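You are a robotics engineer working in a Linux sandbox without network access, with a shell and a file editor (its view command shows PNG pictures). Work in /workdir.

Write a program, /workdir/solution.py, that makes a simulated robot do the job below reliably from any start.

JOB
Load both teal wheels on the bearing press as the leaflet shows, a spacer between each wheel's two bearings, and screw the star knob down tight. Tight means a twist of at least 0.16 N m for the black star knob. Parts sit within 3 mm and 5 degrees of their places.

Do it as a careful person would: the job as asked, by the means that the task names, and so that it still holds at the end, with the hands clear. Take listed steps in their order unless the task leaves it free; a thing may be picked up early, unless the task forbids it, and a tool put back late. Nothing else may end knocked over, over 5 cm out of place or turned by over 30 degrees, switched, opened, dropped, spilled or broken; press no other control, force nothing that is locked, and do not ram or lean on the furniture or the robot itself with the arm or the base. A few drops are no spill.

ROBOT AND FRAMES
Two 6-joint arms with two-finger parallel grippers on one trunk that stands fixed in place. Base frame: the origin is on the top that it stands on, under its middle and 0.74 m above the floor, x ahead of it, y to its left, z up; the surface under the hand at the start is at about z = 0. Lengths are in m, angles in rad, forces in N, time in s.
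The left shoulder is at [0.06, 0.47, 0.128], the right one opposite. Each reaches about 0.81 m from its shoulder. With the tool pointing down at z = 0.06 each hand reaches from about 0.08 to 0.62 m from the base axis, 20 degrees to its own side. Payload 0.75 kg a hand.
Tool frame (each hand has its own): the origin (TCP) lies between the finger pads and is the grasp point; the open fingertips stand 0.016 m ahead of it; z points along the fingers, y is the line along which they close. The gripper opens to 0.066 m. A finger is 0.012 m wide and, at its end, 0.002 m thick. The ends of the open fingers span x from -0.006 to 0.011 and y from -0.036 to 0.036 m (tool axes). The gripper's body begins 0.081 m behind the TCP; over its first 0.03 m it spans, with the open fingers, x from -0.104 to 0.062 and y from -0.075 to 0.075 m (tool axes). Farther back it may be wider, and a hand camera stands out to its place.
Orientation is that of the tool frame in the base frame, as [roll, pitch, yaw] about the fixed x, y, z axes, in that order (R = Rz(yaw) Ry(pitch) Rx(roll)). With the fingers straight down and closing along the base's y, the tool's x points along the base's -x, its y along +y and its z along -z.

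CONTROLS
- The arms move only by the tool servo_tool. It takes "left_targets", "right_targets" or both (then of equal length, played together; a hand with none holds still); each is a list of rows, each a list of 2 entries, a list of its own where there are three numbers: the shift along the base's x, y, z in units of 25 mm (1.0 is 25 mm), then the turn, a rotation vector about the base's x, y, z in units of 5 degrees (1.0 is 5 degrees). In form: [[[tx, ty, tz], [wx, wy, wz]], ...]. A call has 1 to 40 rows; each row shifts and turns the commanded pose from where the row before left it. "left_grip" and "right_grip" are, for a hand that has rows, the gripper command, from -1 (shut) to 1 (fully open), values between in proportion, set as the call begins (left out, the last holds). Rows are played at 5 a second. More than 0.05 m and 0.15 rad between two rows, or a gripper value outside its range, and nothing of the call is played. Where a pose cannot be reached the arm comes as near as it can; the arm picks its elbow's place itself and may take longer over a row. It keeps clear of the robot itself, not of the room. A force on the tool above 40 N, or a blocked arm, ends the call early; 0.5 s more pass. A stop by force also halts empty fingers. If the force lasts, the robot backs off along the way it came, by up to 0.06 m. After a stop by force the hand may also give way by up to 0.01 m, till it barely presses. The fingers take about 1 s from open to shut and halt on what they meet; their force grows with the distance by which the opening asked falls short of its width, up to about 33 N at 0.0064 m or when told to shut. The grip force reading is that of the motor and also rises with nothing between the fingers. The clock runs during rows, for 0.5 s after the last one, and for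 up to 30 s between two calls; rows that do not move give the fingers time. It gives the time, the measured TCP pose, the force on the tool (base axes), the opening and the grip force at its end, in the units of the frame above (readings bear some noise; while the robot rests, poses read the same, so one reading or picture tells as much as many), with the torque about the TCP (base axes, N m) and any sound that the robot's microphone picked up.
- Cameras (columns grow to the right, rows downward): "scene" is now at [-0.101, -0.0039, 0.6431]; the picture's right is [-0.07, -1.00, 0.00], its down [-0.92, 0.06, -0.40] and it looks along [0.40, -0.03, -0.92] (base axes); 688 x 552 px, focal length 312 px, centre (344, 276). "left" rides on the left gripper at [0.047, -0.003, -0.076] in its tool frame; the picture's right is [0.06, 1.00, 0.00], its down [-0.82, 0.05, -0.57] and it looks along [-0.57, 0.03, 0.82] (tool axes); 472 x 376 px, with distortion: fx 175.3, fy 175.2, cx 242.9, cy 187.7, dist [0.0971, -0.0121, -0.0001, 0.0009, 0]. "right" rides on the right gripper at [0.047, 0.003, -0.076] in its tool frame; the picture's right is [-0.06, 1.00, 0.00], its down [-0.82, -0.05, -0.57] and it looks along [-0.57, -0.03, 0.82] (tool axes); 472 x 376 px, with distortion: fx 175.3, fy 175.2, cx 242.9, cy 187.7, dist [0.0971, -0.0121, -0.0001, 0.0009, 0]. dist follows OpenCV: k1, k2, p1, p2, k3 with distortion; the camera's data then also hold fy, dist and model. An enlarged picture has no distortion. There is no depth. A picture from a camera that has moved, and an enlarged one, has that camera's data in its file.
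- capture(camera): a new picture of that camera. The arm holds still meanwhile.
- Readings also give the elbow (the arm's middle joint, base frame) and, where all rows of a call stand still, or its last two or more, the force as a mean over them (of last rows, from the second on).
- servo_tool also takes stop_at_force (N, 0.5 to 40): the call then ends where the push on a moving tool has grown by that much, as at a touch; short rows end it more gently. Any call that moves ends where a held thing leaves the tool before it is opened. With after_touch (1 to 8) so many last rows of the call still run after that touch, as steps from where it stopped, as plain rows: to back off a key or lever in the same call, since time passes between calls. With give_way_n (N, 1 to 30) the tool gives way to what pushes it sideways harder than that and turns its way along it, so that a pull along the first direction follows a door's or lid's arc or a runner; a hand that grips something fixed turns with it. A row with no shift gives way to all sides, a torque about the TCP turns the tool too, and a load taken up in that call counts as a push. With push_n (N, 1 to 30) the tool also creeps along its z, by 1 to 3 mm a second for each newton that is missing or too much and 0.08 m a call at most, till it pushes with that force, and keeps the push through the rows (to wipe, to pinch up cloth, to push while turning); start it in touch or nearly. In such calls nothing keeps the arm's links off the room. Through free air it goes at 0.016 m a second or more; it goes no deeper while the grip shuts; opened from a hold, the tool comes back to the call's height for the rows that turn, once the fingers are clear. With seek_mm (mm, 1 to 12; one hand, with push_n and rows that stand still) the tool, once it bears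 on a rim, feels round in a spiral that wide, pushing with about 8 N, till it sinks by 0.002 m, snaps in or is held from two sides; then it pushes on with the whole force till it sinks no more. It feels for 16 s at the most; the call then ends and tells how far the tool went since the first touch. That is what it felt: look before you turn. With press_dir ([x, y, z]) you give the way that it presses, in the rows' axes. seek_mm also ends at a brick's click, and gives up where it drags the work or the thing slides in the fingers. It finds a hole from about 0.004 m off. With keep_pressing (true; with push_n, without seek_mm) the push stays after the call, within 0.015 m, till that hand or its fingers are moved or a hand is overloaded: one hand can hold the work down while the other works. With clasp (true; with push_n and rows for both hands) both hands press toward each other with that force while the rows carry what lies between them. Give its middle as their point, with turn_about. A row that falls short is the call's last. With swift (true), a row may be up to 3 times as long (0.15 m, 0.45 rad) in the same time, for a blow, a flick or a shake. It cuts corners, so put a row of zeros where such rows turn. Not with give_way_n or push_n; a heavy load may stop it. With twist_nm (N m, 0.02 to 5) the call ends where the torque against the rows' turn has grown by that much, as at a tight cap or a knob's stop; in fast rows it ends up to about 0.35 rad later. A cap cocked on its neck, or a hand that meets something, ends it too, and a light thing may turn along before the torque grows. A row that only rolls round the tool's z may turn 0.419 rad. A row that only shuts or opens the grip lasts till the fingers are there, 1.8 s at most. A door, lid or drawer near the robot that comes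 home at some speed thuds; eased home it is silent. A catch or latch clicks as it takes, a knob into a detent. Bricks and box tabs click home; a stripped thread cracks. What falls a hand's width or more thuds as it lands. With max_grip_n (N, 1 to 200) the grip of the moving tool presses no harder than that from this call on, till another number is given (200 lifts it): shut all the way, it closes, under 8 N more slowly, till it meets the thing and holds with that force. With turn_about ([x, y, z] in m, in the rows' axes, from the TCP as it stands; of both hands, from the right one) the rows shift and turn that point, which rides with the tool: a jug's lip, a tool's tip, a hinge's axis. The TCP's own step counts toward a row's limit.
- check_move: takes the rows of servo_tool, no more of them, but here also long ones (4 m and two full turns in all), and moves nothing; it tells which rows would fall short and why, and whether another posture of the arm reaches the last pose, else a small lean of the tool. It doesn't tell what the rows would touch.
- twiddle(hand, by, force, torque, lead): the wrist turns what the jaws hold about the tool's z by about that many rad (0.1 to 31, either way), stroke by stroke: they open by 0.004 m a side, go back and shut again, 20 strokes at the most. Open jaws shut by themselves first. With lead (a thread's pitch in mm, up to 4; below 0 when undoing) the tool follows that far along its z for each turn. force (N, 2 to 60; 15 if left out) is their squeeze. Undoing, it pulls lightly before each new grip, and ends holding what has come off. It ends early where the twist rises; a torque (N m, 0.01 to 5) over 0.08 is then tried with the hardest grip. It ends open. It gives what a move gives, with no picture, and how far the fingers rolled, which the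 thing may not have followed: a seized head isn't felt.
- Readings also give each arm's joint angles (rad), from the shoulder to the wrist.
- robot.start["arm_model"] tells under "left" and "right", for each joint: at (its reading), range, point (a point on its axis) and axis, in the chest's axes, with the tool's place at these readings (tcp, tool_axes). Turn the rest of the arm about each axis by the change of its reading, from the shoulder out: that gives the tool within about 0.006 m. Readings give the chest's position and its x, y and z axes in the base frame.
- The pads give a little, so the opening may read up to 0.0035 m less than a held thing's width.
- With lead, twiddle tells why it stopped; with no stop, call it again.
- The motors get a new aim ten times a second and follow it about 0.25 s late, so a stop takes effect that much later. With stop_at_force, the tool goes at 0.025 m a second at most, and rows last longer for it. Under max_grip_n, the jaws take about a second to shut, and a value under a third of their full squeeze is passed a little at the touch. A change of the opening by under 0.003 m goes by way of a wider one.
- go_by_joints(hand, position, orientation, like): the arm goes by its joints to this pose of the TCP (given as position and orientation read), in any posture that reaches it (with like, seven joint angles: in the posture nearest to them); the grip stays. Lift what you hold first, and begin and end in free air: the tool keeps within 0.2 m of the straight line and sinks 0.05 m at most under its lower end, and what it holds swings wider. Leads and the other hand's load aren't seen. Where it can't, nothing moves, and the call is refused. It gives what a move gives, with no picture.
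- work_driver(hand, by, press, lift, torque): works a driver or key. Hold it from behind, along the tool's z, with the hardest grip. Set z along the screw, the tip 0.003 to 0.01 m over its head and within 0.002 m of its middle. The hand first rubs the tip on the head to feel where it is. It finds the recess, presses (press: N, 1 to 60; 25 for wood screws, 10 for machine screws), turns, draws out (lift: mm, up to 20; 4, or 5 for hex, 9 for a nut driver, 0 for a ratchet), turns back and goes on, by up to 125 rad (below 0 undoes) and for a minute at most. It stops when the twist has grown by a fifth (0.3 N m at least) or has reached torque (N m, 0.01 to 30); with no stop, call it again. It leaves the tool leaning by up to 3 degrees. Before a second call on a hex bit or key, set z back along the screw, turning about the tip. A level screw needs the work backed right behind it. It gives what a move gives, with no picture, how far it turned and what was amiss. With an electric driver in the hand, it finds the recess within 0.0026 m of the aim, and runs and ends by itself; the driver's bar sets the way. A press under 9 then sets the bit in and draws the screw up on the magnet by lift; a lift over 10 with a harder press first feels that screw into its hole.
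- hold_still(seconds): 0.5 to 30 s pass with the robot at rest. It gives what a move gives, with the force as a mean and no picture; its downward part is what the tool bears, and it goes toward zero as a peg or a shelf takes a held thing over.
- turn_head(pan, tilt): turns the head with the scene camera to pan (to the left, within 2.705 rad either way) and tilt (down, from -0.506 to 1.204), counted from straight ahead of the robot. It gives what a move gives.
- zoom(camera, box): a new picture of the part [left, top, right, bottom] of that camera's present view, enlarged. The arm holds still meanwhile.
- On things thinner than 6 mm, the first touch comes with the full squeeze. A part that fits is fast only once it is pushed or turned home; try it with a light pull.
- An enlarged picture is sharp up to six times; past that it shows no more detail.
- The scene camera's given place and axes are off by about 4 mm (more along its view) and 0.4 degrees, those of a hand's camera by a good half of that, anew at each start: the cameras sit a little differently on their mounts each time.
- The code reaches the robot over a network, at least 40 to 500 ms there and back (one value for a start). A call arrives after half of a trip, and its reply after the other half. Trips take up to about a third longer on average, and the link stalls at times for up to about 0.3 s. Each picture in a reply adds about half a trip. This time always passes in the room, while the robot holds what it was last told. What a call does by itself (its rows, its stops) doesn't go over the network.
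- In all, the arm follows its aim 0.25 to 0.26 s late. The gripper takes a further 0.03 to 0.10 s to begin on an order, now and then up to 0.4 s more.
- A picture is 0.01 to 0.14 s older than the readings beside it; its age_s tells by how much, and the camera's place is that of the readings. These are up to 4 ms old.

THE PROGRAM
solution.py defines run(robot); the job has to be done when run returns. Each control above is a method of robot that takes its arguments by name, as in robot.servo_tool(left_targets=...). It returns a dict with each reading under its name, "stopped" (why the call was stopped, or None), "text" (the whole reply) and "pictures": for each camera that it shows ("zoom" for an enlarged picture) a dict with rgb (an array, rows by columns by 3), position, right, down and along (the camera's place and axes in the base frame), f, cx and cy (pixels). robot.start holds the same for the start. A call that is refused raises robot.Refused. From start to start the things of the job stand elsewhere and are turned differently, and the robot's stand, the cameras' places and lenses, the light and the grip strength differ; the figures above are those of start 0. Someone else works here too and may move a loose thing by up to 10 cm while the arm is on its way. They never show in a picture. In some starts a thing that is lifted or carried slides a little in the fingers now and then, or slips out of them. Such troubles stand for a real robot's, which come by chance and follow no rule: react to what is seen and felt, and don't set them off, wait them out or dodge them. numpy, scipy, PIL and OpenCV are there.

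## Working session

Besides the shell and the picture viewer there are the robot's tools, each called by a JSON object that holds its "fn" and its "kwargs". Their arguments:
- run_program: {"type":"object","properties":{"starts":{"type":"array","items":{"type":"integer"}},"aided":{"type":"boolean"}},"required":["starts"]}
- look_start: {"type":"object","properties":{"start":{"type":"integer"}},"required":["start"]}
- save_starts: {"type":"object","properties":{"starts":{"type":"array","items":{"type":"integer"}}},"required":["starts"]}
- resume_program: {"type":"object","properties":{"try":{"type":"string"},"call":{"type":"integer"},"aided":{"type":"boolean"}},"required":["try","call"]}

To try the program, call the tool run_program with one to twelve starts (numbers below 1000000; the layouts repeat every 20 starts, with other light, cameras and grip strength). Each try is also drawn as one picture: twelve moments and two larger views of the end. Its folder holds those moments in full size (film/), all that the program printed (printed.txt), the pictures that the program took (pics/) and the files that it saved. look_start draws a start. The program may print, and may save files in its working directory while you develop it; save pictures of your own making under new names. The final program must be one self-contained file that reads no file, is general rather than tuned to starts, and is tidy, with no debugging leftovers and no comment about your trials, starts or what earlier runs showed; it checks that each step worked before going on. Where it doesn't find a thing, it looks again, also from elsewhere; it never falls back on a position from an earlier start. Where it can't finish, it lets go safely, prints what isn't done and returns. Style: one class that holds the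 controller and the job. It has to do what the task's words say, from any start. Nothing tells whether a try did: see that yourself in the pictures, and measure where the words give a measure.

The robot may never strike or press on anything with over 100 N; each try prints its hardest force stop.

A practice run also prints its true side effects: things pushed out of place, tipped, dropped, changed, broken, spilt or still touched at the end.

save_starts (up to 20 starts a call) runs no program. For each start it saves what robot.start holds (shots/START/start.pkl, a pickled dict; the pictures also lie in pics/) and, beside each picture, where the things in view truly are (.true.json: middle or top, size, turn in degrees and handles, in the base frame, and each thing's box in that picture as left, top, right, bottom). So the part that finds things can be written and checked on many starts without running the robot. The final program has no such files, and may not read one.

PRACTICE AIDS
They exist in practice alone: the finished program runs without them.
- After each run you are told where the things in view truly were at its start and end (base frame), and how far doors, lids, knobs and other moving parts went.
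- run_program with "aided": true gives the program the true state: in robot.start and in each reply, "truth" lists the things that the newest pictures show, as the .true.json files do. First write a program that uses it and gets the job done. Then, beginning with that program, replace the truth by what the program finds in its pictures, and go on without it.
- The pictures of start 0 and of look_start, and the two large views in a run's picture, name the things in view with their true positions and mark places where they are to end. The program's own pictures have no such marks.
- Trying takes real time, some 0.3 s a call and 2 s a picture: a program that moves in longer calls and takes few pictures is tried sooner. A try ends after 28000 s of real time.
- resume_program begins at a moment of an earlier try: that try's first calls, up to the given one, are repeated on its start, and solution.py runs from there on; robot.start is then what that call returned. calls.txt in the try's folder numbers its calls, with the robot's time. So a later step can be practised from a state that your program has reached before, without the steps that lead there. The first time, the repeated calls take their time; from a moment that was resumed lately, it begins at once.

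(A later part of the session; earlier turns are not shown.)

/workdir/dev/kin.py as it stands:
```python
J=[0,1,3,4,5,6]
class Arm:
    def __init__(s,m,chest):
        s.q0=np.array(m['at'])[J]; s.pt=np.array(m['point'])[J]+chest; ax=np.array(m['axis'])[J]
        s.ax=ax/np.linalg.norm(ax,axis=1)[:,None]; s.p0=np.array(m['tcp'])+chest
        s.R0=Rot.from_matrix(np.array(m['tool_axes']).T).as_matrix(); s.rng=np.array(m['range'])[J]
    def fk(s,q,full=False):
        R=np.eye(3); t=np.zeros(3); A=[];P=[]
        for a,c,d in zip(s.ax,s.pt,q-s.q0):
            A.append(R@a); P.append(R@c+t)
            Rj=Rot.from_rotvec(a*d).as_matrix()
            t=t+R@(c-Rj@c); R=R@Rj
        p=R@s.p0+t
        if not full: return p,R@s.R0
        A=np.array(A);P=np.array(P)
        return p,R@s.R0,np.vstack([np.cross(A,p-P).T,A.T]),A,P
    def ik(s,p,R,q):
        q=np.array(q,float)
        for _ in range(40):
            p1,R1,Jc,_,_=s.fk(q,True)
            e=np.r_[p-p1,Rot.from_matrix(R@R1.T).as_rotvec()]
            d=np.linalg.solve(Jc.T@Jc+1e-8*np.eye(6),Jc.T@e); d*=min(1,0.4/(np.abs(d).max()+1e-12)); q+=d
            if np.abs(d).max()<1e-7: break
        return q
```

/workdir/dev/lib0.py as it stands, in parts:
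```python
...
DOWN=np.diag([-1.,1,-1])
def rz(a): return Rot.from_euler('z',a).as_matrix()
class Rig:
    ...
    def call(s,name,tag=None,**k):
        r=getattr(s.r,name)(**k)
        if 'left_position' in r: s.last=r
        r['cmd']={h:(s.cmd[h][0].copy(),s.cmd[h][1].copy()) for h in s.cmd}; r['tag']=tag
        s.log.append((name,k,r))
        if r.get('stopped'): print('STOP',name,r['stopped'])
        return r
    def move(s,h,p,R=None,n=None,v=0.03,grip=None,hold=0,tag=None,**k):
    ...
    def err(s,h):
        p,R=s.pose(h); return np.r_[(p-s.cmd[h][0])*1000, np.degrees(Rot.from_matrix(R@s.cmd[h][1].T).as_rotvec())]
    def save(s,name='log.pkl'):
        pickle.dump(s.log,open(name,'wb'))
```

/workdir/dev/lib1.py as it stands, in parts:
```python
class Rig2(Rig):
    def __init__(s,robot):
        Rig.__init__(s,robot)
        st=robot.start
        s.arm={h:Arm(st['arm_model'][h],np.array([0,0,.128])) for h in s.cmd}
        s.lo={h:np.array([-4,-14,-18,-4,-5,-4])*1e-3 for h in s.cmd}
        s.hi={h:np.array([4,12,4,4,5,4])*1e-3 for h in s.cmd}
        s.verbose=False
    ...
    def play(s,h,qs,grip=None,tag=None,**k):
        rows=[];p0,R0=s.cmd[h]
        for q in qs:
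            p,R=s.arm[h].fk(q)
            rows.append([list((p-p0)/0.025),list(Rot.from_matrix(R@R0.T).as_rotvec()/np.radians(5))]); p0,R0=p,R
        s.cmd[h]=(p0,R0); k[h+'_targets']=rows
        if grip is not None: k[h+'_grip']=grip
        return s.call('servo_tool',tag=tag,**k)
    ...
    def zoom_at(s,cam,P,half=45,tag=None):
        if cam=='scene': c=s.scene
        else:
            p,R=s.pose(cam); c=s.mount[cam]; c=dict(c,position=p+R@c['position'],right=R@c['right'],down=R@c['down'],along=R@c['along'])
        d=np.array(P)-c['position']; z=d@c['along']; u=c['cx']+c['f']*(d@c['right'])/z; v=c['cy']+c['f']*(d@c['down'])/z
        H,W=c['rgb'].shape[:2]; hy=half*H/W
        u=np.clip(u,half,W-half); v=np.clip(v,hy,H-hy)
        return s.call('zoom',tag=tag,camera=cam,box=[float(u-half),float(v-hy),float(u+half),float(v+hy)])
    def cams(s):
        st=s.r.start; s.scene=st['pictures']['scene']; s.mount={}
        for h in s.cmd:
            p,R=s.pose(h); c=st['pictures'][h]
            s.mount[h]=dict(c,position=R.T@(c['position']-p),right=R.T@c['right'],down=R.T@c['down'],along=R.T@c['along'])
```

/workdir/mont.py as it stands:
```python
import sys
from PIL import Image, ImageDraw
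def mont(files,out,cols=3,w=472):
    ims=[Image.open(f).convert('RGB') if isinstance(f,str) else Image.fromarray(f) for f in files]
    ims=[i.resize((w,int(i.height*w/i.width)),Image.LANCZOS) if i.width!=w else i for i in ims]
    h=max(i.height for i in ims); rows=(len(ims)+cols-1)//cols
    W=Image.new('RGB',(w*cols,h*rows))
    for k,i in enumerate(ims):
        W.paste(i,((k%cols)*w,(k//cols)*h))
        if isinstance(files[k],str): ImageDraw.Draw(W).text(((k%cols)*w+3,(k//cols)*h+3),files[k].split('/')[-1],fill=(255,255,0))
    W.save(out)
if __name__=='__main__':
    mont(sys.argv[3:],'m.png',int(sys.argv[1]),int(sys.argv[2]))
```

View /workdir/m.png

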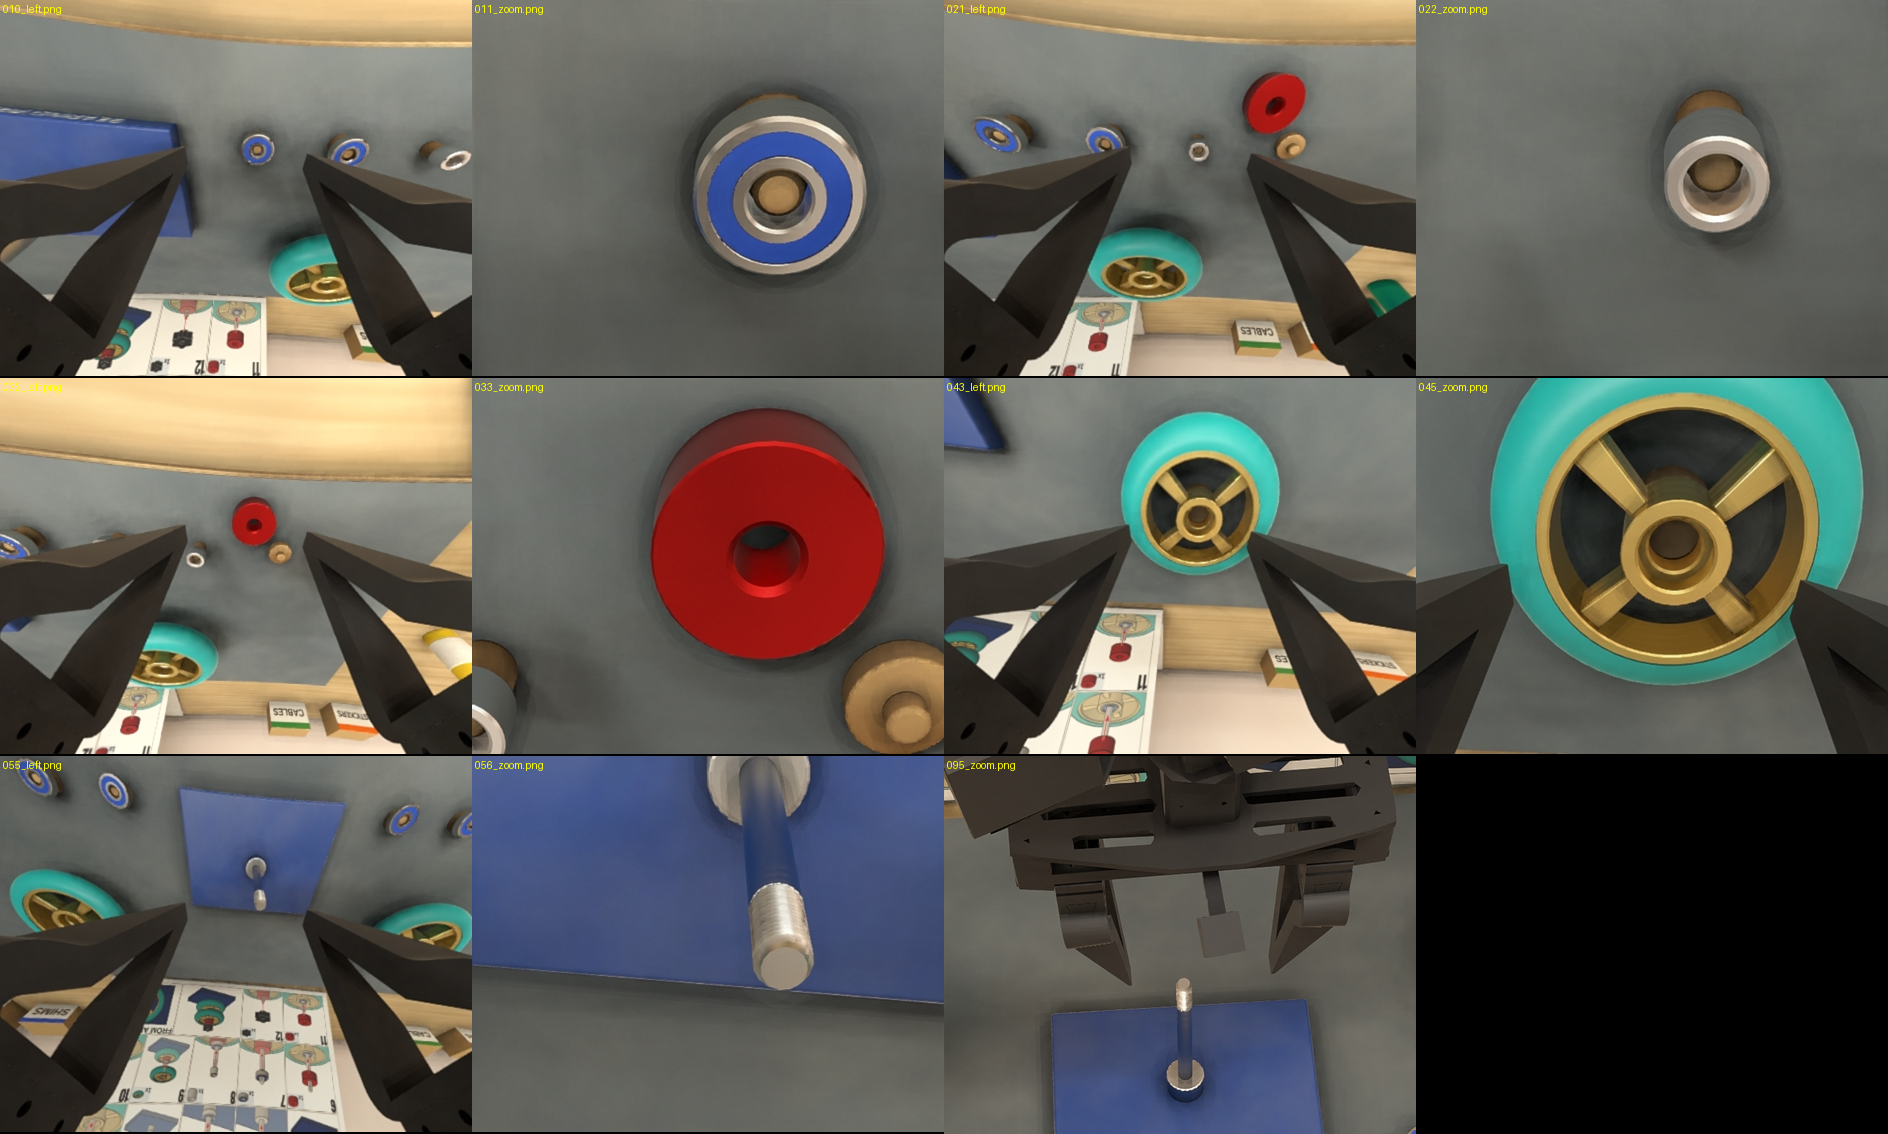

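```bash
cd /workdir; cat > dev/e4.py <<'EOF'
def run(robot):
    g=Rig2(robot); g.cams()
    rng=np.random.default_rng(1)
    g.move('right',[0.3,-0.42,0.28],DOWN)
    for h,sg in (('left',1),('right',-1)):
        # repeated visits from different sides
        p0=np.array([0.25,-0.02,0.18])
        g.move(h,p0+[0,0,0.05],DOWN)
        for d in ([0,0,.02],[0,0,-.015],[.02,0,0],[-.02,0,0],[0,.02,0],[0,-.02,0]):
            g.move(h,p0+d,DOWN); g.move(h,p0,DOWN); g.call('capture',tag=('rep',h),camera=h)
        for a in (0.3,-0.3):
            g.move(h,p0,rz(a)@DOWN); g.move(h,p0,DOWN); g.call('capture',tag=('rep',h),camera=h)
        for i in range(26):
            p=np.array([rng.uniform(0.17,0.38),-0.02+sg*rng.uniform(-0.03,0.28),rng.uniform(0.11,0.24)])
            if abs(p[1]+0.02)<0.13: p[2]=max(p[2],0.18)
            R=rz(rng.uniform(-1.2,1.2))@DOWN
            if i%3==2: R=Rot.from_rotvec(rng.normal(size=3)*[.15,.15,0]).as_matrix()@R
            if min(p[2],g.cmd[h][0][2])<0.18:
                g.move(h,np.r_[g.cmd[h][0][:2],0.19]); g.move(h,np.r_[p[:2],0.19],R,v=0.045)
            g.move(h,p,R,v=0.045); g.call('capture',tag=('rnd',h),camera=h)
        g.move(h,np.r_[g.cmd[h][0][:2],0.25])
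        g.move(h,[0.3,sg*0.42,0.28],DOWN)
    g.save()
    print(' \n'*1500)
EOF
cat dev/lib0.py dev/kin.py dev/lib1.py dev/e4.py > solution.py
```

```text
(no output)
```

{"fn": "run_program", "kwargs": {"starts": [0,20,40]}}

```text
start 0: the program ran to its end; ended at 224 s after 211 calls; force stops 0; side effects: none; picture: runs/006_start0/film.png
truly, at the start (base frame, m): bearing press middle [0.251, -0.02, 0.071], turned -90.0 degrees; blue sealed bearing middle [0.206, 0.11, 0.026], turned -90.0 degrees; bearing spacer middle [0.206, 0.23, 0.027], turned -90.0 degrees; teal stunt wheel middle [0.331, 0.19, 0.042], turned -90.0 degrees; blue sealed bearing middle [0.206, 0.17, 0.026], turned -90.0 degrees; red press drift middle [0.179, 0.271, 0.019], turned -61.0 degrees; blue sealed bearing middle [0.206, -0.15, 0.026], turned -90.0 degrees; bearing spacer middle [0.206, -0.27, 0.027], turned -90.0 degrees; teal stunt wheel middle [0.331, -0.23, 0.042], turned -90.0 degrees; blue sealed bearing middle [0.206, -0.21, 0.026], turned -90.0 degrees; red press drift middle [0.108, -0.29, 0.007], turned 45.0 degrees; black star knob middle [0.281, -0.34, 0.026], turned -90.0 degrees; wheel press kit board middle [0.311, -0.02, 0.018], turned -90.0 degrees; wheel press leaflet middle [0.582, -0.056, 0.133], turned -91.0 degrees; threadlock dropper middle [0.326, -0.56, 0.039], turned 90.0 degrees; purple stunt peg middle [0.416, -0.56, 0.025], turned 90.0 degrees
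truly, at the end (base frame, m): bearing press middle [0.251, -0.02, 0.071], turned -90.0 degrees; blue sealed bearing middle [0.206, 0.11, 0.026], turned -90.0 degrees; bearing spacer middle [0.206, 0.23, 0.027], turned -90.0 degrees; teal stunt wheel middle [0.331, 0.19, 0.042], turned -90.0 degrees; blue sealed bearing middle [0.206, 0.17, 0.026], turned -90.0 degrees; red press drift middle [0.179, 0.271, 0.019], turned -61.0 degrees; blue sealed bearing middle [0.206, -0.15, 0.026], turned -90.0 degrees; bearing spacer middle [0.206, -0.27, 0.027], turned -90.0 degrees; teal stunt wheel middle [0.331, -0.23, 0.042], turned -90.0 degrees; blue sealed bearing middle [0.206, -0.21, 0.026], turned -90.0 degrees; red press drift middle [0.108, -0.29, 0.007], turned 45.0 degrees; black star knob middle [0.281, -0.34, 0.026], turned -90.0 degrees; lube dropper middle [0.326, 0.51, 0.039], turned 90.0 degrees; paste pot middle [0.226, 0.515, 0.021], turned -100.0 degrees; threadlock dropper middle [0.326, -0.56, 0.039], turned 90.0 degrees; grease pot middle [0.226, -0.555, 0.023], turned -100.0 degrees

start 20: the program ran to its end; ended at 210 s after 211 calls; force stops 0; side effects: none; picture: runs/006_start20/film.png
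truly, at the start (base frame, m): bearing press middle [0.251, -0.02, 0.071], turned -90.0 degrees; blue sealed bearing middle [0.206, 0.11, 0.026], turned -90.0 degrees; bearing spacer middle [0.206, 0.23, 0.027], turned -90.0 degrees; teal stunt wheel middle [0.331, 0.19, 0.042], turned -90.0 degrees; blue sealed bearing middle [0.206, 0.17, 0.026], turned -90.0 degrees; red press drift middle [0.179, 0.271, 0.019], turned -61.0 degrees; blue sealed bearing middle [0.206, -0.15, 0.026], turned -90.0 degrees; bearing spacer middle [0.206, -0.27, 0.027], turned -90.0 degrees; teal stunt wheel middle [0.331, -0.23, 0.042], turned -90.0 degrees; blue sealed bearing middle [0.206, -0.21, 0.026], turned -90.0 degrees; red press drift middle [0.108, -0.29, 0.007], turned 45.0 degrees; black star knob middle [0.281, -0.34, 0.026], turned -90.0 degrees; wheel press kit board middle [0.311, -0.02, 0.018], turned -90.0 degrees; wheel press leaflet middle [0.582, -0.056, 0.133], turned -91.0 degrees
truly, at the end (base frame, m): bearing press middle [0.251, -0.02, 0.071], turned -90.0 degrees; blue sealed bearing middle [0.206, 0.11, 0.026], turned -90.0 degrees; bearing spacer middle [0.206, 0.23, 0.027], turned -90.0 degrees; teal stunt wheel middle [0.331, 0.19, 0.042], turned -90.0 degrees; blue sealed bearing middle [0.206, 0.17, 0.026], turned -90.0 degrees; red press drift middle [0.179, 0.271, 0.019], turned -61.0 degrees; blue sealed bearing middle [0.206, -0.15, 0.026], turned -90.0 degrees; bearing spacer middle [0.206, -0.27, 0.027], turned -90.0 degrees; teal stunt wheel middle [0.331, -0.23, 0.042], turned -90.0 degrees; blue sealed bearing middle [0.206, -0.21, 0.026], turned -90.0 degrees; red press drift middle [0.108, -0.29, 0.007], turned 45.0 degrees; black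 star knob middle [0.281, -0.34, 0.026], turned -90.0 degrees; lube dropper middle [0.326, 0.51, 0.039], turned 90.0 degrees; paste pot middle [0.226, 0.515, 0.021], turned -100.0 degrees; threadlock dropper middle [0.326, -0.56, 0.039], turned 90.0 degrees; grease pot middle [0.226, -0.555, 0.023], turned -100.0 degrees

start 40: the program ran to its end; ended at 203 s after 211 calls; force stops 0; side effects: none; picture: runs/006_start40/film.png
truly, at the start (base frame, m): bearing press middle [0.251, -0.02, 0.071], turned -90.0 degrees; blue sealed bearing middle [0.206, 0.11, 0.026], turned -90.0 degrees; bearing spacer middle [0.206, 0.23, 0.027], turned -90.0 degrees; teal stunt wheel middle [0.331, 0.19, 0.042], turned -90.0 degrees; blue sealed bearing middle [0.206, 0.17, 0.026], turned -90.0 degrees; red press drift middle [0.179, 0.271, 0.019], turned -61.0 degrees; blue sealed bearing middle [0.206, -0.15, 0.026], turned -90.0 degrees; bearing spacer middle [0.206, -0.27, 0.027], turned -90.0 degrees; teal stunt wheel middle [0.331, -0.23, 0.042], turned -90.0 degrees; blue sealed bearing middle [0.206, -0.21, 0.026], turned -90.0 degrees; red press drift middle [0.108, -0.29, 0.007], turned 45.0 degrees; black star knob middle [0.281, -0.34, 0.026], turned -90.0 degrees; wheel press kit board middle [0.311, -0.02, 0.018], turned -90.0 degrees; wheel press leaflet middle [0.582, -0.056, 0.133], turned -91.0 degrees; threadlock dropper middle [0.326, -0.56, 0.039], turned 90.0 degrees; grease pot middle [0.226, -0.555, 0.023], turned -100.0 degrees
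truly, at the end (base frame, m): bearing press middle [0.251, -0.02, 0.071], turned -90.0 degrees; blue sealed bearing middle [0.206, 0.11, 0.026], turned -90.0 degrees; bearing spacer middle [0.206, 0.23, 0.027], turned -90.0 degrees; teal stunt wheel middle [0.331, 0.19, 0.042], turned -90.0 degrees; blue sealed bearing middle [0.206, 0.17, 0.026], turned -90.0 degrees; red press drift middle [0.179, 0.271, 0.019], turned -61.0 degrees; blue sealed bearing middle [0.206, -0.15, 0.026], turned -90.0 degrees; bearing spacer middle [0.206, -0.27, 0.027], turned -90.0 degrees; teal stunt wheel middle [0.331, -0.23, 0.042], turned -90.0 degrees; blue sealed bearing middle [0.206, -0.21, 0.026], turned -90.0 degrees; red press drift middle [0.108, -0.29, 0.007], turned 45.0 degrees; black star knob middle [0.281, -0.34, 0.026], turned -90.0 degrees; lube dropper middle [0.326, 0.51, 0.039], turned 90.0 degrees; threadlock dropper middle [0.326, -0.56, 0.039], turned 90.0 degrees; paste pot middle [0.226, 0.515, 0.021], turned -100.0 degrees; grease pot middle [0.226, -0.555, 0.023], turned -100.0 degrees
```

```bash
cd /workdir; ls runs
```

```text
001_start0
003_start0
004_start0
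005_start0
006_start0
006_start20
006_start40
```

```bash
cd /workdir; cat > dev/vis0.py <<'EOF'
import cv2
from scipy import ndimage as ndi
from scipy.optimize import least_squares
def cam_pose(c):
    R=np.array([c['right'],c['down'],c['along']]).T
    return np.array(c['position'],float),Rot.from_matrix(R).as_matrix()
def proj(c,X):
    x=X[...,0]/X[...,2]; y=X[...,1]/X[...,2]
    if 'dist' in c:
        k1,k2,p1,p2,k3=c['dist']; r2=x*x+y*y; s=1+r2*(k1+r2*(k2+r2*k3))
        x,y=x*s+2*p1*x*y+p2*(r2+2*x*x),y*s+p1*(r2+2*y*y)+2*p2*x*y
    return np.stack([c['cx']+c['f']*x,c['cy']+c.get('fy',c['f'])*y],-1)-0.5
def circle(c,r,n=48):
    a=np.arange(n)*2*np.pi/n; u=np.stack([np.cos(a),np.sin(a),0*a],1)
    return np.array(c)+r*u,u
def line(a,b,out,n=30):
    t=np.linspace(.06,.94,n)[:,None]; return np.array(a)*(1-t)+np.array(b)*t,np.tile(out,(n,1)).astype(float)
def edges(img,uv,nrm,L,step=0.5):
    t=np.arange(-L,L+1e-6,step); P=uv[:,None]+t[None,:,None]*nrm[:,None]
    v=ndi.map_coordinates(img,[P[...,1],P[...,0]],order=1,mode='constant',cval=np.nan)
    g=-(v[:,2:]-v[:,:-2])/(2*step); g=np.nan_to_num(g); t=t[1:-1]
    i=np.clip(g.argmax(1),1,len(t)-2); k=np.arange(len(uv))
    a,b,c=g[k,i-1],g[k,i],g[k,i+1]
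    off=np.clip(0.5*(a-c)/np.minimum(a-2*b+c,-1e-9),-1,1)
    return t[i]+off*step,b
EOF
cat > t_pnp.py <<'EOF'
exec(open('dev/lib0.py').read()); exec(open('dev/kin.py').read()); exec(open('dev/vis0.py').read())
import sys
def scores(rgb):
    f=rgb.astype(np.float32); R,G,B=f[...,0],f[...,1],f[...,2]
    s=cv2.GaussianBlur(f.sum(2),(0,0),.7)+30
    gb=lambda x:cv2.GaussianBlur(x,(0,0),.6)
    return dict(blue=gb(B-(R+G)/2)/100,gold=gb(R-(G+B)/2)/100,dark=gb(f.max(2)))
def model(g):
    F=[]
    for y in(.11,.17,-.15,-.21): F.append(('blue',)+circle([.206,y,.029],g[0],16))
    for y in(.19,-.23): F.append(('gold',)+circle([.331,y,g[1]],g[2],48))
    x0,x1,y0,y1=.251-.055,.251+.055,-.095,.055
    return F,(x0,x1,y0,y1)
def feats(g,pc):
    F,(x0,x1,y0,y1)=model(g); zt=g[3]
    z=lambda vis:0.012 if vis else zt
    F.append(('blue',)+line([x0,y0,z(pc[0]<x0)],[x0,y1,z(pc[0]<x0)],[-1,0,0]))
    F.append(('blue',)+line([x1,y0,z(pc[0]>x1)],[x1,y1,z(pc[0]>x1)],[1,0,0]))
    F.append(('blue',)+line([x0,y0,z(pc[1]<y0)],[x1,y0,z(pc[1]<y0)],[0,-1,0]))
    F.append(('blue',)+line([x0,y1,z(pc[1]>y1)],[x1,y1,z(pc[1]>y1)],[0,1,0]))
    return F
def measure(c,S,F,p,R,L):
    out=[]
    for ch,X,U in F:
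        Xc=(X-p)@R; uv=proj(c,Xc); T=np.cross(U,[0,0,1.])
        t=proj(c,(X+T*1e-4-p)@R)-uv; n=np.stack([t[:,1],-t[:,0]],1); n/=np.linalg.norm(n,axis=1)[:,None]+1e-12
        n*=np.sign(((proj(c,(X+U*1e-4-p)@R)-uv)*n).sum(1))[:,None]
        d,s=edges(S[ch],uv,n,L); E=uv+d[:,None]*n
        dk=np.minimum(*[ndi.map_coordinates(S['dark'],(E+k*n)[:,::-1].T,order=1) for k in(-2.5,2.5)])
        ok=(Xc[:,2]>.02)&(np.hypot(*(Xc[:,:2]/Xc[:,2:]).T)<1.7)&(s>.06)&(dk>62)&(np.abs(d)<L-.8)
        out.append((E,n,ok))
    return out
def resid(c,F,M,p,R):
    return np.concatenate([((proj(c,(X-p)@R)-E)*n).sum(1)[ok] for (ch,X,U),(E,n,ok) in zip(F,M)])
def solve(c,g,p,R,Ls=(12,8,5,3,2.5)):
    S=scores(c['rgb'])
    for L in Ls:
        F=feats(g,p); M=measure(c,S,F,p,R,L)
        f=lambda x:np.r_[resid(c,F,M,p+x[:3]/1000,Rot.from_rotvec(x[3:]/200).as_matrix()@R),x*0.01]
        r=least_squares(f,np.zeros(6),loss='cauchy',f_scale=max(.4,L/6)); p=p+r.x[:3]/1000; R=Rot.from_rotvec(r.x[3:]/200).as_matrix()@R
    e=resid(c,F,M,p,R); cov=np.linalg.inv(r.jac.T@r.jac)*.3**2
    return p,R,F,M,e,np.sqrt(np.diag(cov))
if __name__=='__main__':
  g=np.array([.0093,.0535,.038,.027]); res={}
  for run in sys.argv[1:]:
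    L=pickle.load(open(f'runs/{run}/log.pkl','rb')); out=[]
    prev={}
    for n,k,r in L[1:]:
        if n!='capture': continue
        h=k['camera']; c=r['pictures'][h]; p0,R0=cam_pose(c)
        best=None; rng=np.random.default_rng(0)
        inits=[(np.zeros(3),np.eye(3))]+prev.get(h,[])[-2:]+[(rng.normal(size=3)*.005,Rot.from_rotvec(rng.normal(size=3)*.04).as_matrix()) for _ in range(3)]
        for dp,dR in inits:
            try: s=solve(c,g,p0+dp,dR@R0)
            except Exception as ex: continue
            n_in=(np.abs(s[4])<.6).sum()
            if best is None or n_in>best[0]: best=(n_in,s)
        n_in,(p,R,F,M,e,sd)=best
        prev.setdefault(h,[]).append((p-p0,R@R0.T))
        print(run,h,r['tag'][0],n_in,len(e),'dp',np.round((p-p0)*1000,1),'dR',np.round(np.degrees(Rot.from_matrix(R@R0.T).as_rotvec()),2),'sd',np.round(sd.max(),2))
        out.append(dict(h=h,r={k:v for k,v in r.items() if k!='pictures'},c=c,p=p,R=R,F=F,M=M,n_in=n_in,n=len(e),sd=sd))
    pickle.dump((L[0][2],out),open(f'runs/{run}/pnp.pkl','wb'))
EOF
time python3 t_pnp.py 006_start0 | cut -c11-
```

```text
 left rep 170 201 dp [-6.2 -9.5 -7.6] dR [-0.57 -2.75  1.01] sd 0.41
 left rep 170 202 dp [-6.6 -9.  -7.6] dR [-0.63 -2.85  1.  ] sd 0.32
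 left rep 167 196 dp [-6.4 -9.6 -7.7] dR [-0.62 -2.83  1.02] sd 0.41
 left rep 178 210 dp [ -5.3 -10.3  -7.3] dR [-0.5  -2.45  1.07] sd 0.42
 left rep 176 213 dp [-6.1 -9.9 -7.5] dR [-0.53 -2.66  1.09] sd 0.47
 left rep 167 197 dp [-7.9 -9.6 -7.4] dR [-0.64 -3.09  1.03] sd 0.48
 left rep 168 197 dp [-7.2 -9.7 -7.5] dR [-0.59 -2.98  1.03] sd 0.45
 left rep 171 201 dp [-7.1 -9.5 -7.5] dR [-0.61 -2.93  1.02] sd 0.46
 left rnd 48 48 dp [  2.6  -4.1 -11.7] dR [ 0.13 -2.78 -1.39] sd 28.18
 left rnd 155 187 dp [ -0.5 -11.5  -2.6] dR [ 0.23 -1.5   0.91] sd 0.75
 left rnd 141 155 dp [-10.9 -14.2  -7.8] dR [ 0.32 -3.48  1.29] sd 0.67
 left rnd 143 163 dp [ -7.5 -10.1  -6.9] dR [-0.17 -2.72  0.93] sd 0.53
 left rnd 78 109 dp [ 6.4 -6.4  2.5] dR [-0.22  0.54  0.25] sd 0.62
 left rnd 39 39 dp [  1.2 -11.2 -16.5] dR [ 1.27 -2.32 -1.97] sd 29.31
 left rnd 106 144 dp [-0.6 -9.2 -4.7] dR [-0.42 -1.82 -0.  ] sd 0.66
 left rnd 71 79 dp [-10.1  -7.5  -6.5] dR [-0.97 -3.76  1.75] sd 0.62
 left rnd 110 149 dp [-3.8 -8.3 -6. ] dR [-1.38 -2.44  0.39] sd 0.64
 left rnd 39 39 dp [  6.5 -16.4 -12. ] dR [ 0.04 -2.51  5.63] sd 1.56
 left rnd 44 44 dp [  3.3 -15.2 -13.3] dR [ 0.3  -2.94  6.98] sd 27.9
 left rnd 140 182 dp [-12.2  -4.7  -5.8] dR [-1.99 -3.71  0.47] sd 0.95
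 left rnd 74 84 dp [-20.7 -26.6 -21.7] dR [ 2.94 -7.42  1.84] sd 1.24
 left rnd 128 180 dp [-5.8 -6.1 -6.2] dR [-1.2  -2.84  0.63] sd 0.8
 left rnd 82 105 dp [ 1.9  2.3 -0.9] dR [-1.96 -2.13  2.65] sd 1.38
 left rnd 48 48 dp [ 12.3   9.7 -16.1] dR [ -0.21  -2.48 -13.56] sd 28.24
 left rnd 152 178 dp [ 8.  -9.3 -5.9] dR [-0.07  0.32  0.84] sd 0.86
 left rnd 139 153 dp [-17.   -8.   -6.9] dR [-0.74 -4.45  1.86] sd 0.9
 left rnd 68 78 dp [-11.9 -11.   -8.6] dR [-0.14 -3.96  0.22] sd 1.32
 left rnd 143 193 dp [-5.4 -9.4 -7.2] dR [-0.66 -2.36  0.88] sd 0.62
 left rnd 55 60 dp [16.  -1.3 -8. ] dR [-0.9   1.67  1.37] sd 2.92
 left rnd 164 199 dp [-2.2 -7.8 -7.3] dR [-0.76 -1.85  1.06] sd 0.99
 left rnd 132 170 dp [-10.9  -5.5  -7.2] dR [-1.52 -3.62  0.67] sd 0.82
 left rnd 112 131 dp [-3.8 -7.2 -6.1] dR [-1.1  -2.52  0.05] sd 0.43
 left rnd 61 61 dp [ -0.1  -8.2 -15.1] dR [ 0.3  -3.05  0.03] sd 1.68
 left rnd 146 197 dp [-5.5 -8.5 -6.9] dR [-0.85 -2.24  0.87] sd 0.45
 right rep 156 184 dp [ 3.8 -3.4  0. ] dR [-1.18  1.22 -0.81] sd 0.61
 right rep 153 181 dp [ 3.9 -3.2  0.4] dR [-1.22  1.26 -0.84] sd 0.6
 right rep 159 182 dp [ 2.8 -2.9  0.1] dR [-1.31  1.02 -0.84] sd 0.53
 right rep 171 191 dp [ 2.3 -1.9 -0.1] dR [-1.5   0.86 -0.9 ] sd 0.52
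 right rep 159 183 dp [ 3.6 -3.2  0.3] dR [-1.15  1.19 -0.85] sd 0.52
 right rep 168 193 dp [ 2.4 -2.6 -0. ] dR [-1.39  0.94 -0.86] sd 0.52
 right rep 170 197 dp [ 2.6 -2.5  0. ] dR [-1.39  0.97 -0.86] sd 0.53
 right rep 168 188 dp [ 1.9 -2.1 -0.1] dR [-1.49  0.8  -0.9 ] sd 0.55
 right rnd 162 197 dp [ 7.9 -5.4  2. ] dR [-0.96  2.25 -0.98] sd 0.6
 right rnd 64 64 dp [  7.7   2.3 -10.7] dR [-1.47  2.31 -0.72] sd 4.6
 right rnd 56 63 dp [ 12.2 -11.7  -9.1] dR [ 0.72  4.51 -2.05] sd 2.13
 right rnd 88 110 dp [13.  -3.5  2.2] dR [-0.62  4.12 -0.99] sd 0.65
 right rnd 152 170 dp [-5.6  2.8 -0.9] dR [-2.29 -0.43 -0.54] sd 1.03
 right rnd 58 58 dp [ 9.2  2.8 -7.6] dR [-0.08  1.09 -3.36] sd 0.63
 right rnd 83 99 dp [ 13.3 -17.2  -4.5] dR [ 1.42  3.59 -0.26] sd 0.81
 right rnd 49 49 dp [ 5.2 -6.5 -9. ] dR [-1.18  1.35 -0.71] sd 1.58
 right rnd 63 76 dp [ 0.9 -1.3  0.8] dR [-1.5   1.08 -1.  ] sd 0.98
 right rnd 95 110 dp [ 3.8 -3.6  0.1] dR [-0.81  1.62 -1.11] sd 0.85
 right rnd 48 48 dp [ 29.5 -12.3 -10.9] dR [ -0.84   1.76 -10.86] sd 24.14
 right rnd 73 86 dp [ 2.7 -2.6 -1.9] dR [0.84 1.23 0.38] sd 0.49
 right rnd 81 85 dp [ 8.7 -6.4 -5.8] dR [ 0.49  2.99 -0.38] sd 0.25
 right rnd 86 115 dp [ 5.6 -0.4  3.3] dR [-2.19  2.25 -0.13] sd 0.84
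 right rnd 140 182 dp [ 2.7 -4.2 -1.4] dR [-1.16  0.87 -1.01] sd 0.33
 right rnd 73 86 dp [13.  -4.6 -3.1] dR [-0.06  4.35 -1.1 ] sd 0.48
 right rnd 175 207 dp [ 6.  -2.1  0.3] dR [-1.52  1.68 -0.69] sd 0.75
 right rnd 64 80 dp [ 14.6 -16.    0.1] dR [ 2.14  4.03 -2.62] sd 0.93
 right rnd 49 72 dp [8.6 0.3 5.5] dR [-2.09  2.92 -0.25] sd 0.8
 right rnd 53 63 dp [ 8.8 13.9 -3.6] dR [-6.29  3.04 -1.14] sd 0.99
 right rnd 121 141 dp [ 2.2 -3.4  0.1] dR [-1.5   0.63 -0.85] sd 0.45
 right rnd 114 144 dp [ 19.9  -0.8 -10.1] dR [-0.81  5.75 -0.9 ] sd 0.44
 right rnd 131 171 dp [-0.8 -4.8 -1.9] dR [-0.86  0.32 -0.98] sd 0.62
 right rnd 98 114 dp [ 11.5 -10.3   9.4] dR [ 1.12  2.39 -1.53] sd 1.16
 right rnd 108 115 dp [ 2.6 -0.8  0.6] dR [-1.77  1.   -0.94] sd 0.35
 right rnd 105 133 dp [ 1.7 -6.1 -0.3] dR [-0.46  1.01 -0.82] sd 0.76
real	2m52.516s
user	2m50.940s
sys	0m0.250s
```

```bash
cd /workdir; cat > dev/e5.py <<'EOF'
def run(robot):
    g=Rig2(robot); g.cams(); h='left'
    g.move('right',[0.3,-0.42,0.28],DOWN)
    # press geometry, several views
    for p,yaw in (([0.25,-0.02,0.18],0),([0.23,0.06,0.13],-1.0),([0.16,-0.02,0.12],0)):
        g.move(h,np.r_[g.cmd[h][0][:2],0.19]); g.move(h,np.r_[p[:2],0.19],rz(yaw)@DOWN); g.move(h,p,hold=2)
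        g.call('capture',tag='press',camera=h)
        g.call('zoom',tag='press',camera=h,box=[120,10,360,200])
        g.zoom_at(h,[0.258,-0.012,0.125],half=45,tag='tip'); g.zoom_at(h,[0.258,-0.012,0.045],half=45,tag='collar')
    g.move(h,[0.16,-0.02,0.19])
    g.move(h,[0.25,-0.02,0.2],DOWN)
    for gap in (66,30,22,12,0):
        g.move(h,g.cmd[h][0],grip=gap/33-1,hold=6); print(gap,g.last['left_finger_gap'],g.last['left_grip_force'])
        g.call('zoom',tag=('fingers',gap),camera=h,box=[160,90,330,225])
    p=np.array([0.2,0.0,0.3]); v=p-g.scene['position']; v[1]=0; v/=np.linalg.norm(v)
    z=np.array([0,-1.,0])
    g.move(h,p,grip=22/33-1)
    for x in (-v,np.cross(v,z)*np.sign(np.cross(v,z)[0])*-1):
        R=np.array([x,np.cross(z,x),z]).T
        g.move(h,p,R,hold=2); print(g.err(h))
        g.zoom_at('scene',p+[0,0.05,0],half=90,tag='side')
    g.save()
    print(' \n'*1500)
EOF
cat dev/lib0.py dev/kin.py dev/lib1.py dev/e5.py > solution.py
```

```text
(no output)
```

{"fn": "run_program", "kwargs": {"starts": [0]}}

```text
start 0: the program ran to its end; ended at 43 s after 39 calls; force stops 0; side effects: none; picture: runs/007_start0/film.png
truly, at the start (base frame, m): bearing press middle [0.251, -0.02, 0.071], turned -90.0 degrees; blue sealed bearing middle [0.206, 0.11, 0.026], turned -90.0 degrees; bearing spacer middle [0.206, 0.23, 0.027], turned -90.0 degrees; teal stunt wheel middle [0.331, 0.19, 0.042], turned -90.0 degrees; blue sealed bearing middle [0.206, 0.17, 0.026], turned -90.0 degrees; red press drift middle [0.179, 0.271, 0.019], turned -61.0 degrees; blue sealed bearing middle [0.206, -0.15, 0.026], turned -90.0 degrees; bearing spacer middle [0.206, -0.27, 0.027], turned -90.0 degrees; teal stunt wheel middle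 [0.331, -0.23, 0.042], turned -90.0 degrees; blue sealed bearing middle [0.206, -0.21, 0.026], turned -90.0 degrees; red press drift middle [0.108, -0.29, 0.007], turned 45.0 degrees; black star knob middle [0.281, -0.34, 0.026], turned -90.0 degrees; wheel press kit board middle [0.311, -0.02, 0.018], turned -90.0 degrees; wheel press leaflet middle [0.582, -0.056, 0.133], turned -91.0 degrees; threadlock dropper middle [0.326, -0.56, 0.039], turned 90.0 degrees; purple stunt peg middle [0.416, -0.56, 0.025], turned 90.0 degrees
truly, at the end (base frame, m): bearing press middle [0.251, -0.02, 0.071], turned -90.0 degrees; blue sealed bearing middle [0.206, 0.11, 0.026], turned -90.0 degrees; bearing spacer middle [0.206, 0.23, 0.027], turned -90.0 degrees; teal stunt wheel middle [0.331, 0.19, 0.042], turned -90.0 degrees; blue sealed bearing middle [0.206, 0.17, 0.026], turned -90.0 degrees; red press drift middle [0.179, 0.271, 0.019], turned -61.0 degrees; blue sealed bearing middle [0.206, -0.15, 0.026], turned -90.0 degrees; bearing spacer middle [0.206, -0.27, 0.027], turned -90.0 degrees; teal stunt wheel middle [0.331, -0.23, 0.042], turned -90.0 degrees; blue sealed bearing middle [0.206, -0.21, 0.026], turned -90.0 degrees; red press drift middle [0.108, -0.29, 0.007], turned 45.0 degrees; black star knob middle [0.281, -0.34, 0.026], turned -90.0 degrees; wheel press kit board middle [0.311, -0.02, 0.018], turned -90.0 degrees; threadlock dropper middle [0.326, -0.56, 0.039], turned 90.0 degrees; grease pot middle [0.226, -0.555, 0.023], turned -100.0 degrees; purple stunt peg middle [0.416, -0.56, 0.025], turned 90.0 degrees
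```

```bash
cd /workdir; d=$(ls -d runs/* | tail -1); echo $d; grep '[a-z0-9]' $d/printed.txt; python3 mont.py 4 472 $(ls $d/pics/*.png | tail -n +4)
```

```text
runs/007_start0
66 0.0658 0.0
30 0.0299 0.0
22 0.022 0.1
12 0.0122 0.0
0 0.0002 25.8
[ 13.4     -2.3    -21.7      0.2708   0.0806   1.4997]
[ 11.1     -2.6    -24.8     -0.5972   0.4646  -0.313 ]
```

View /workdir/m.png

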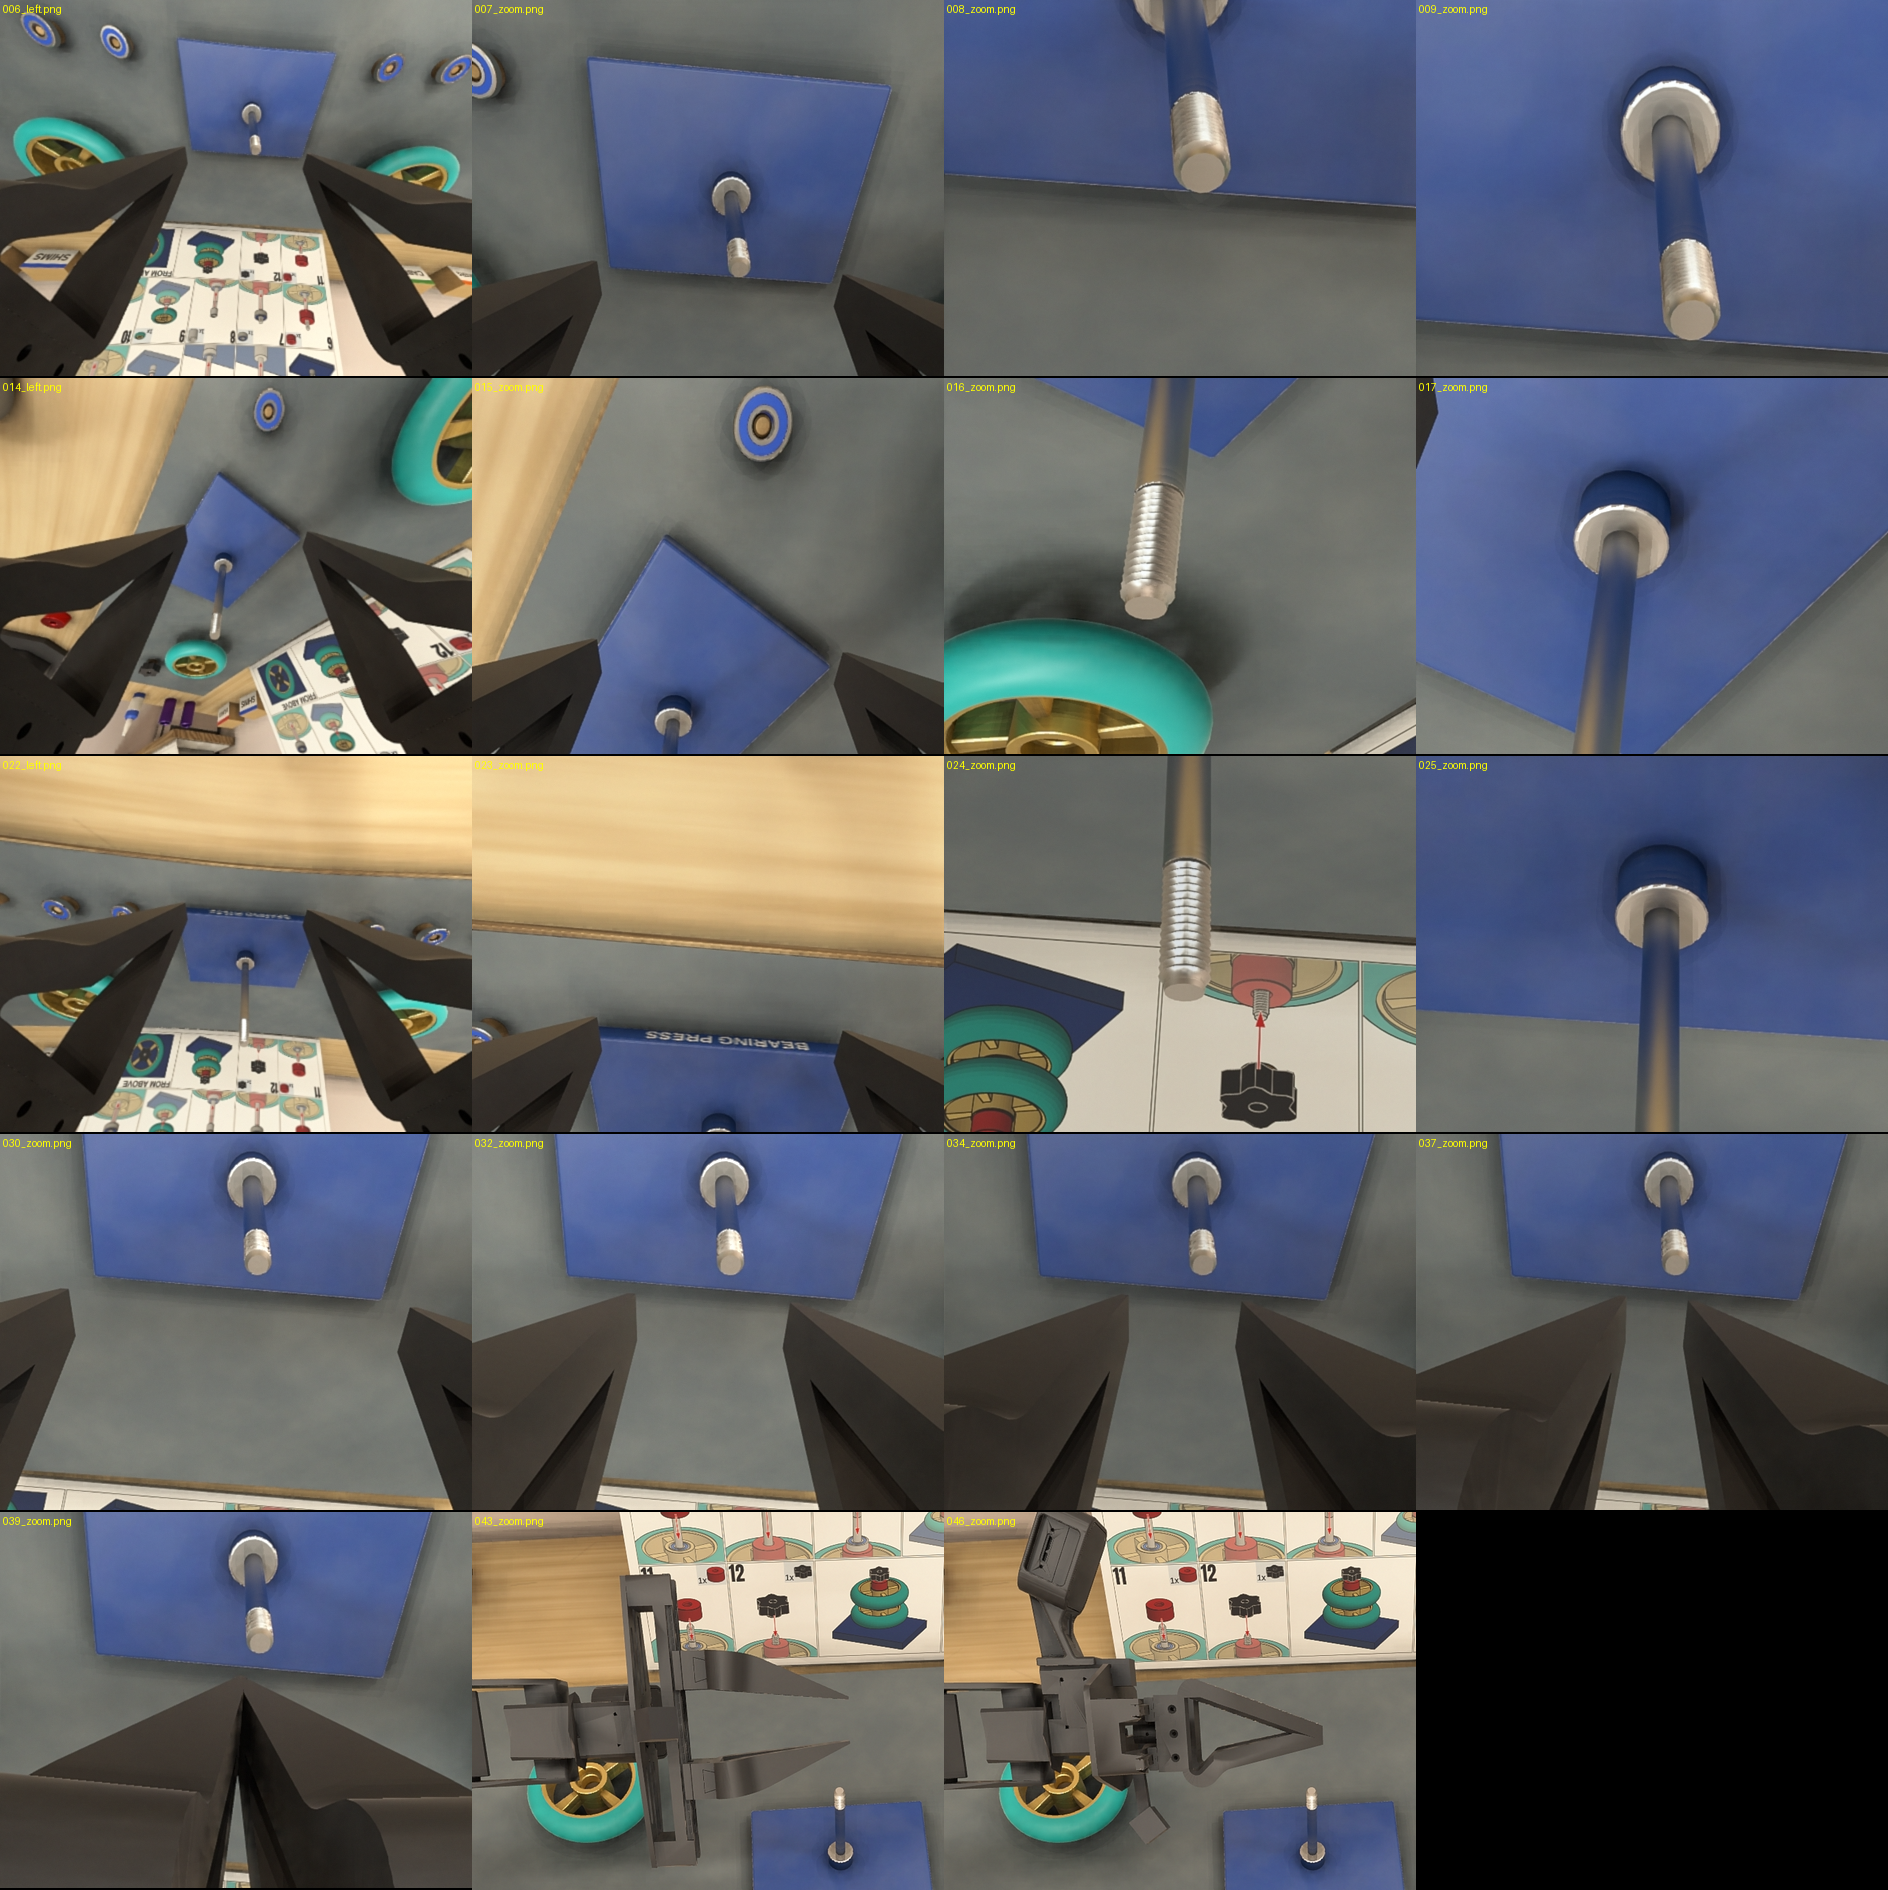

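```bash
cd /workdir; cat > dev/e6.py <<'EOF'
def run(robot):
    g=Rig2(robot); g.cams(); h='left'; A=g.arm[h]
    p=np.array([0.25,-0.02,0.21])
    g.move(h,p,DOWN); g.call('hold_still',seconds=3)
    q=A.ik(*g.cmd[h],g.q(h))
    for j,st,n in ((2,0.003,24),(1,0.003,22),(4,0.002,14),(0,0.001,12)):
        e=np.eye(6)[j]; a=0
        for s in [1]*n+[-1]*n+[1]*(n//2):
            a+=s*st; g.play(h,[q+e*a],tag=j)
        q=q+e*a
        for i in range(3): g.call('hold_still',seconds=2,tag=j)
    g.save()
    print(' \n'*1500)
EOF
cat dev/lib0.py dev/kin.py dev/lib1.py dev/e6.py > solution.py
cat > t1.py <<'EOF'
exec(open('dev/lib0.py').read()); exec(open('dev/kin.py').read())
import sys,matplotlib; matplotlib.use('Agg'); import matplotlib.pyplot as plt
fig,ax=plt.subplots(4,2,figsize=(15,10))
for col,run in enumerate(sys.argv[1:]):
    L=pickle.load(open(f'runs/{run}/log.pkl','rb'))
    A=Arm(L[0][2]['arm_model']['left'],np.array([0,0,.128])); D=[];T=[];Q=[]
    for n,k,r in L[3:]:
        q=np.array(r['left_joint angles'])[J]
        qr=A.ik(np.array(r['left_position']),Rot.from_euler('xyz',r['left_orientation']).as_matrix(),q); qc=A.ik(*r['cmd']['left'],q)
        Q.append(qc*1000); D.append((qr+q)/2*1000)
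    Q=np.array(Q);D=np.array(D)
    for i,j in enumerate((2,1,4,0)):
        ax[i,col].plot(Q[:,j]-Q[0,j]); ax[i,col].plot(D[:,j]-Q[0,j]); ax[i,col].plot(Q[:,j]-D[:,j]); ax[i,col].grid(); ax[i,col].set_title(f'j{j}')
plt.tight_layout(); plt.savefig('m.png')
EOF
python3 -c "import matplotlib"
```

```text
Traceback (most recent call last):
  File "<string>", line 1, in <module>
    import matplotlib
ModuleNotFoundError: No module named 'matplotlib'
```

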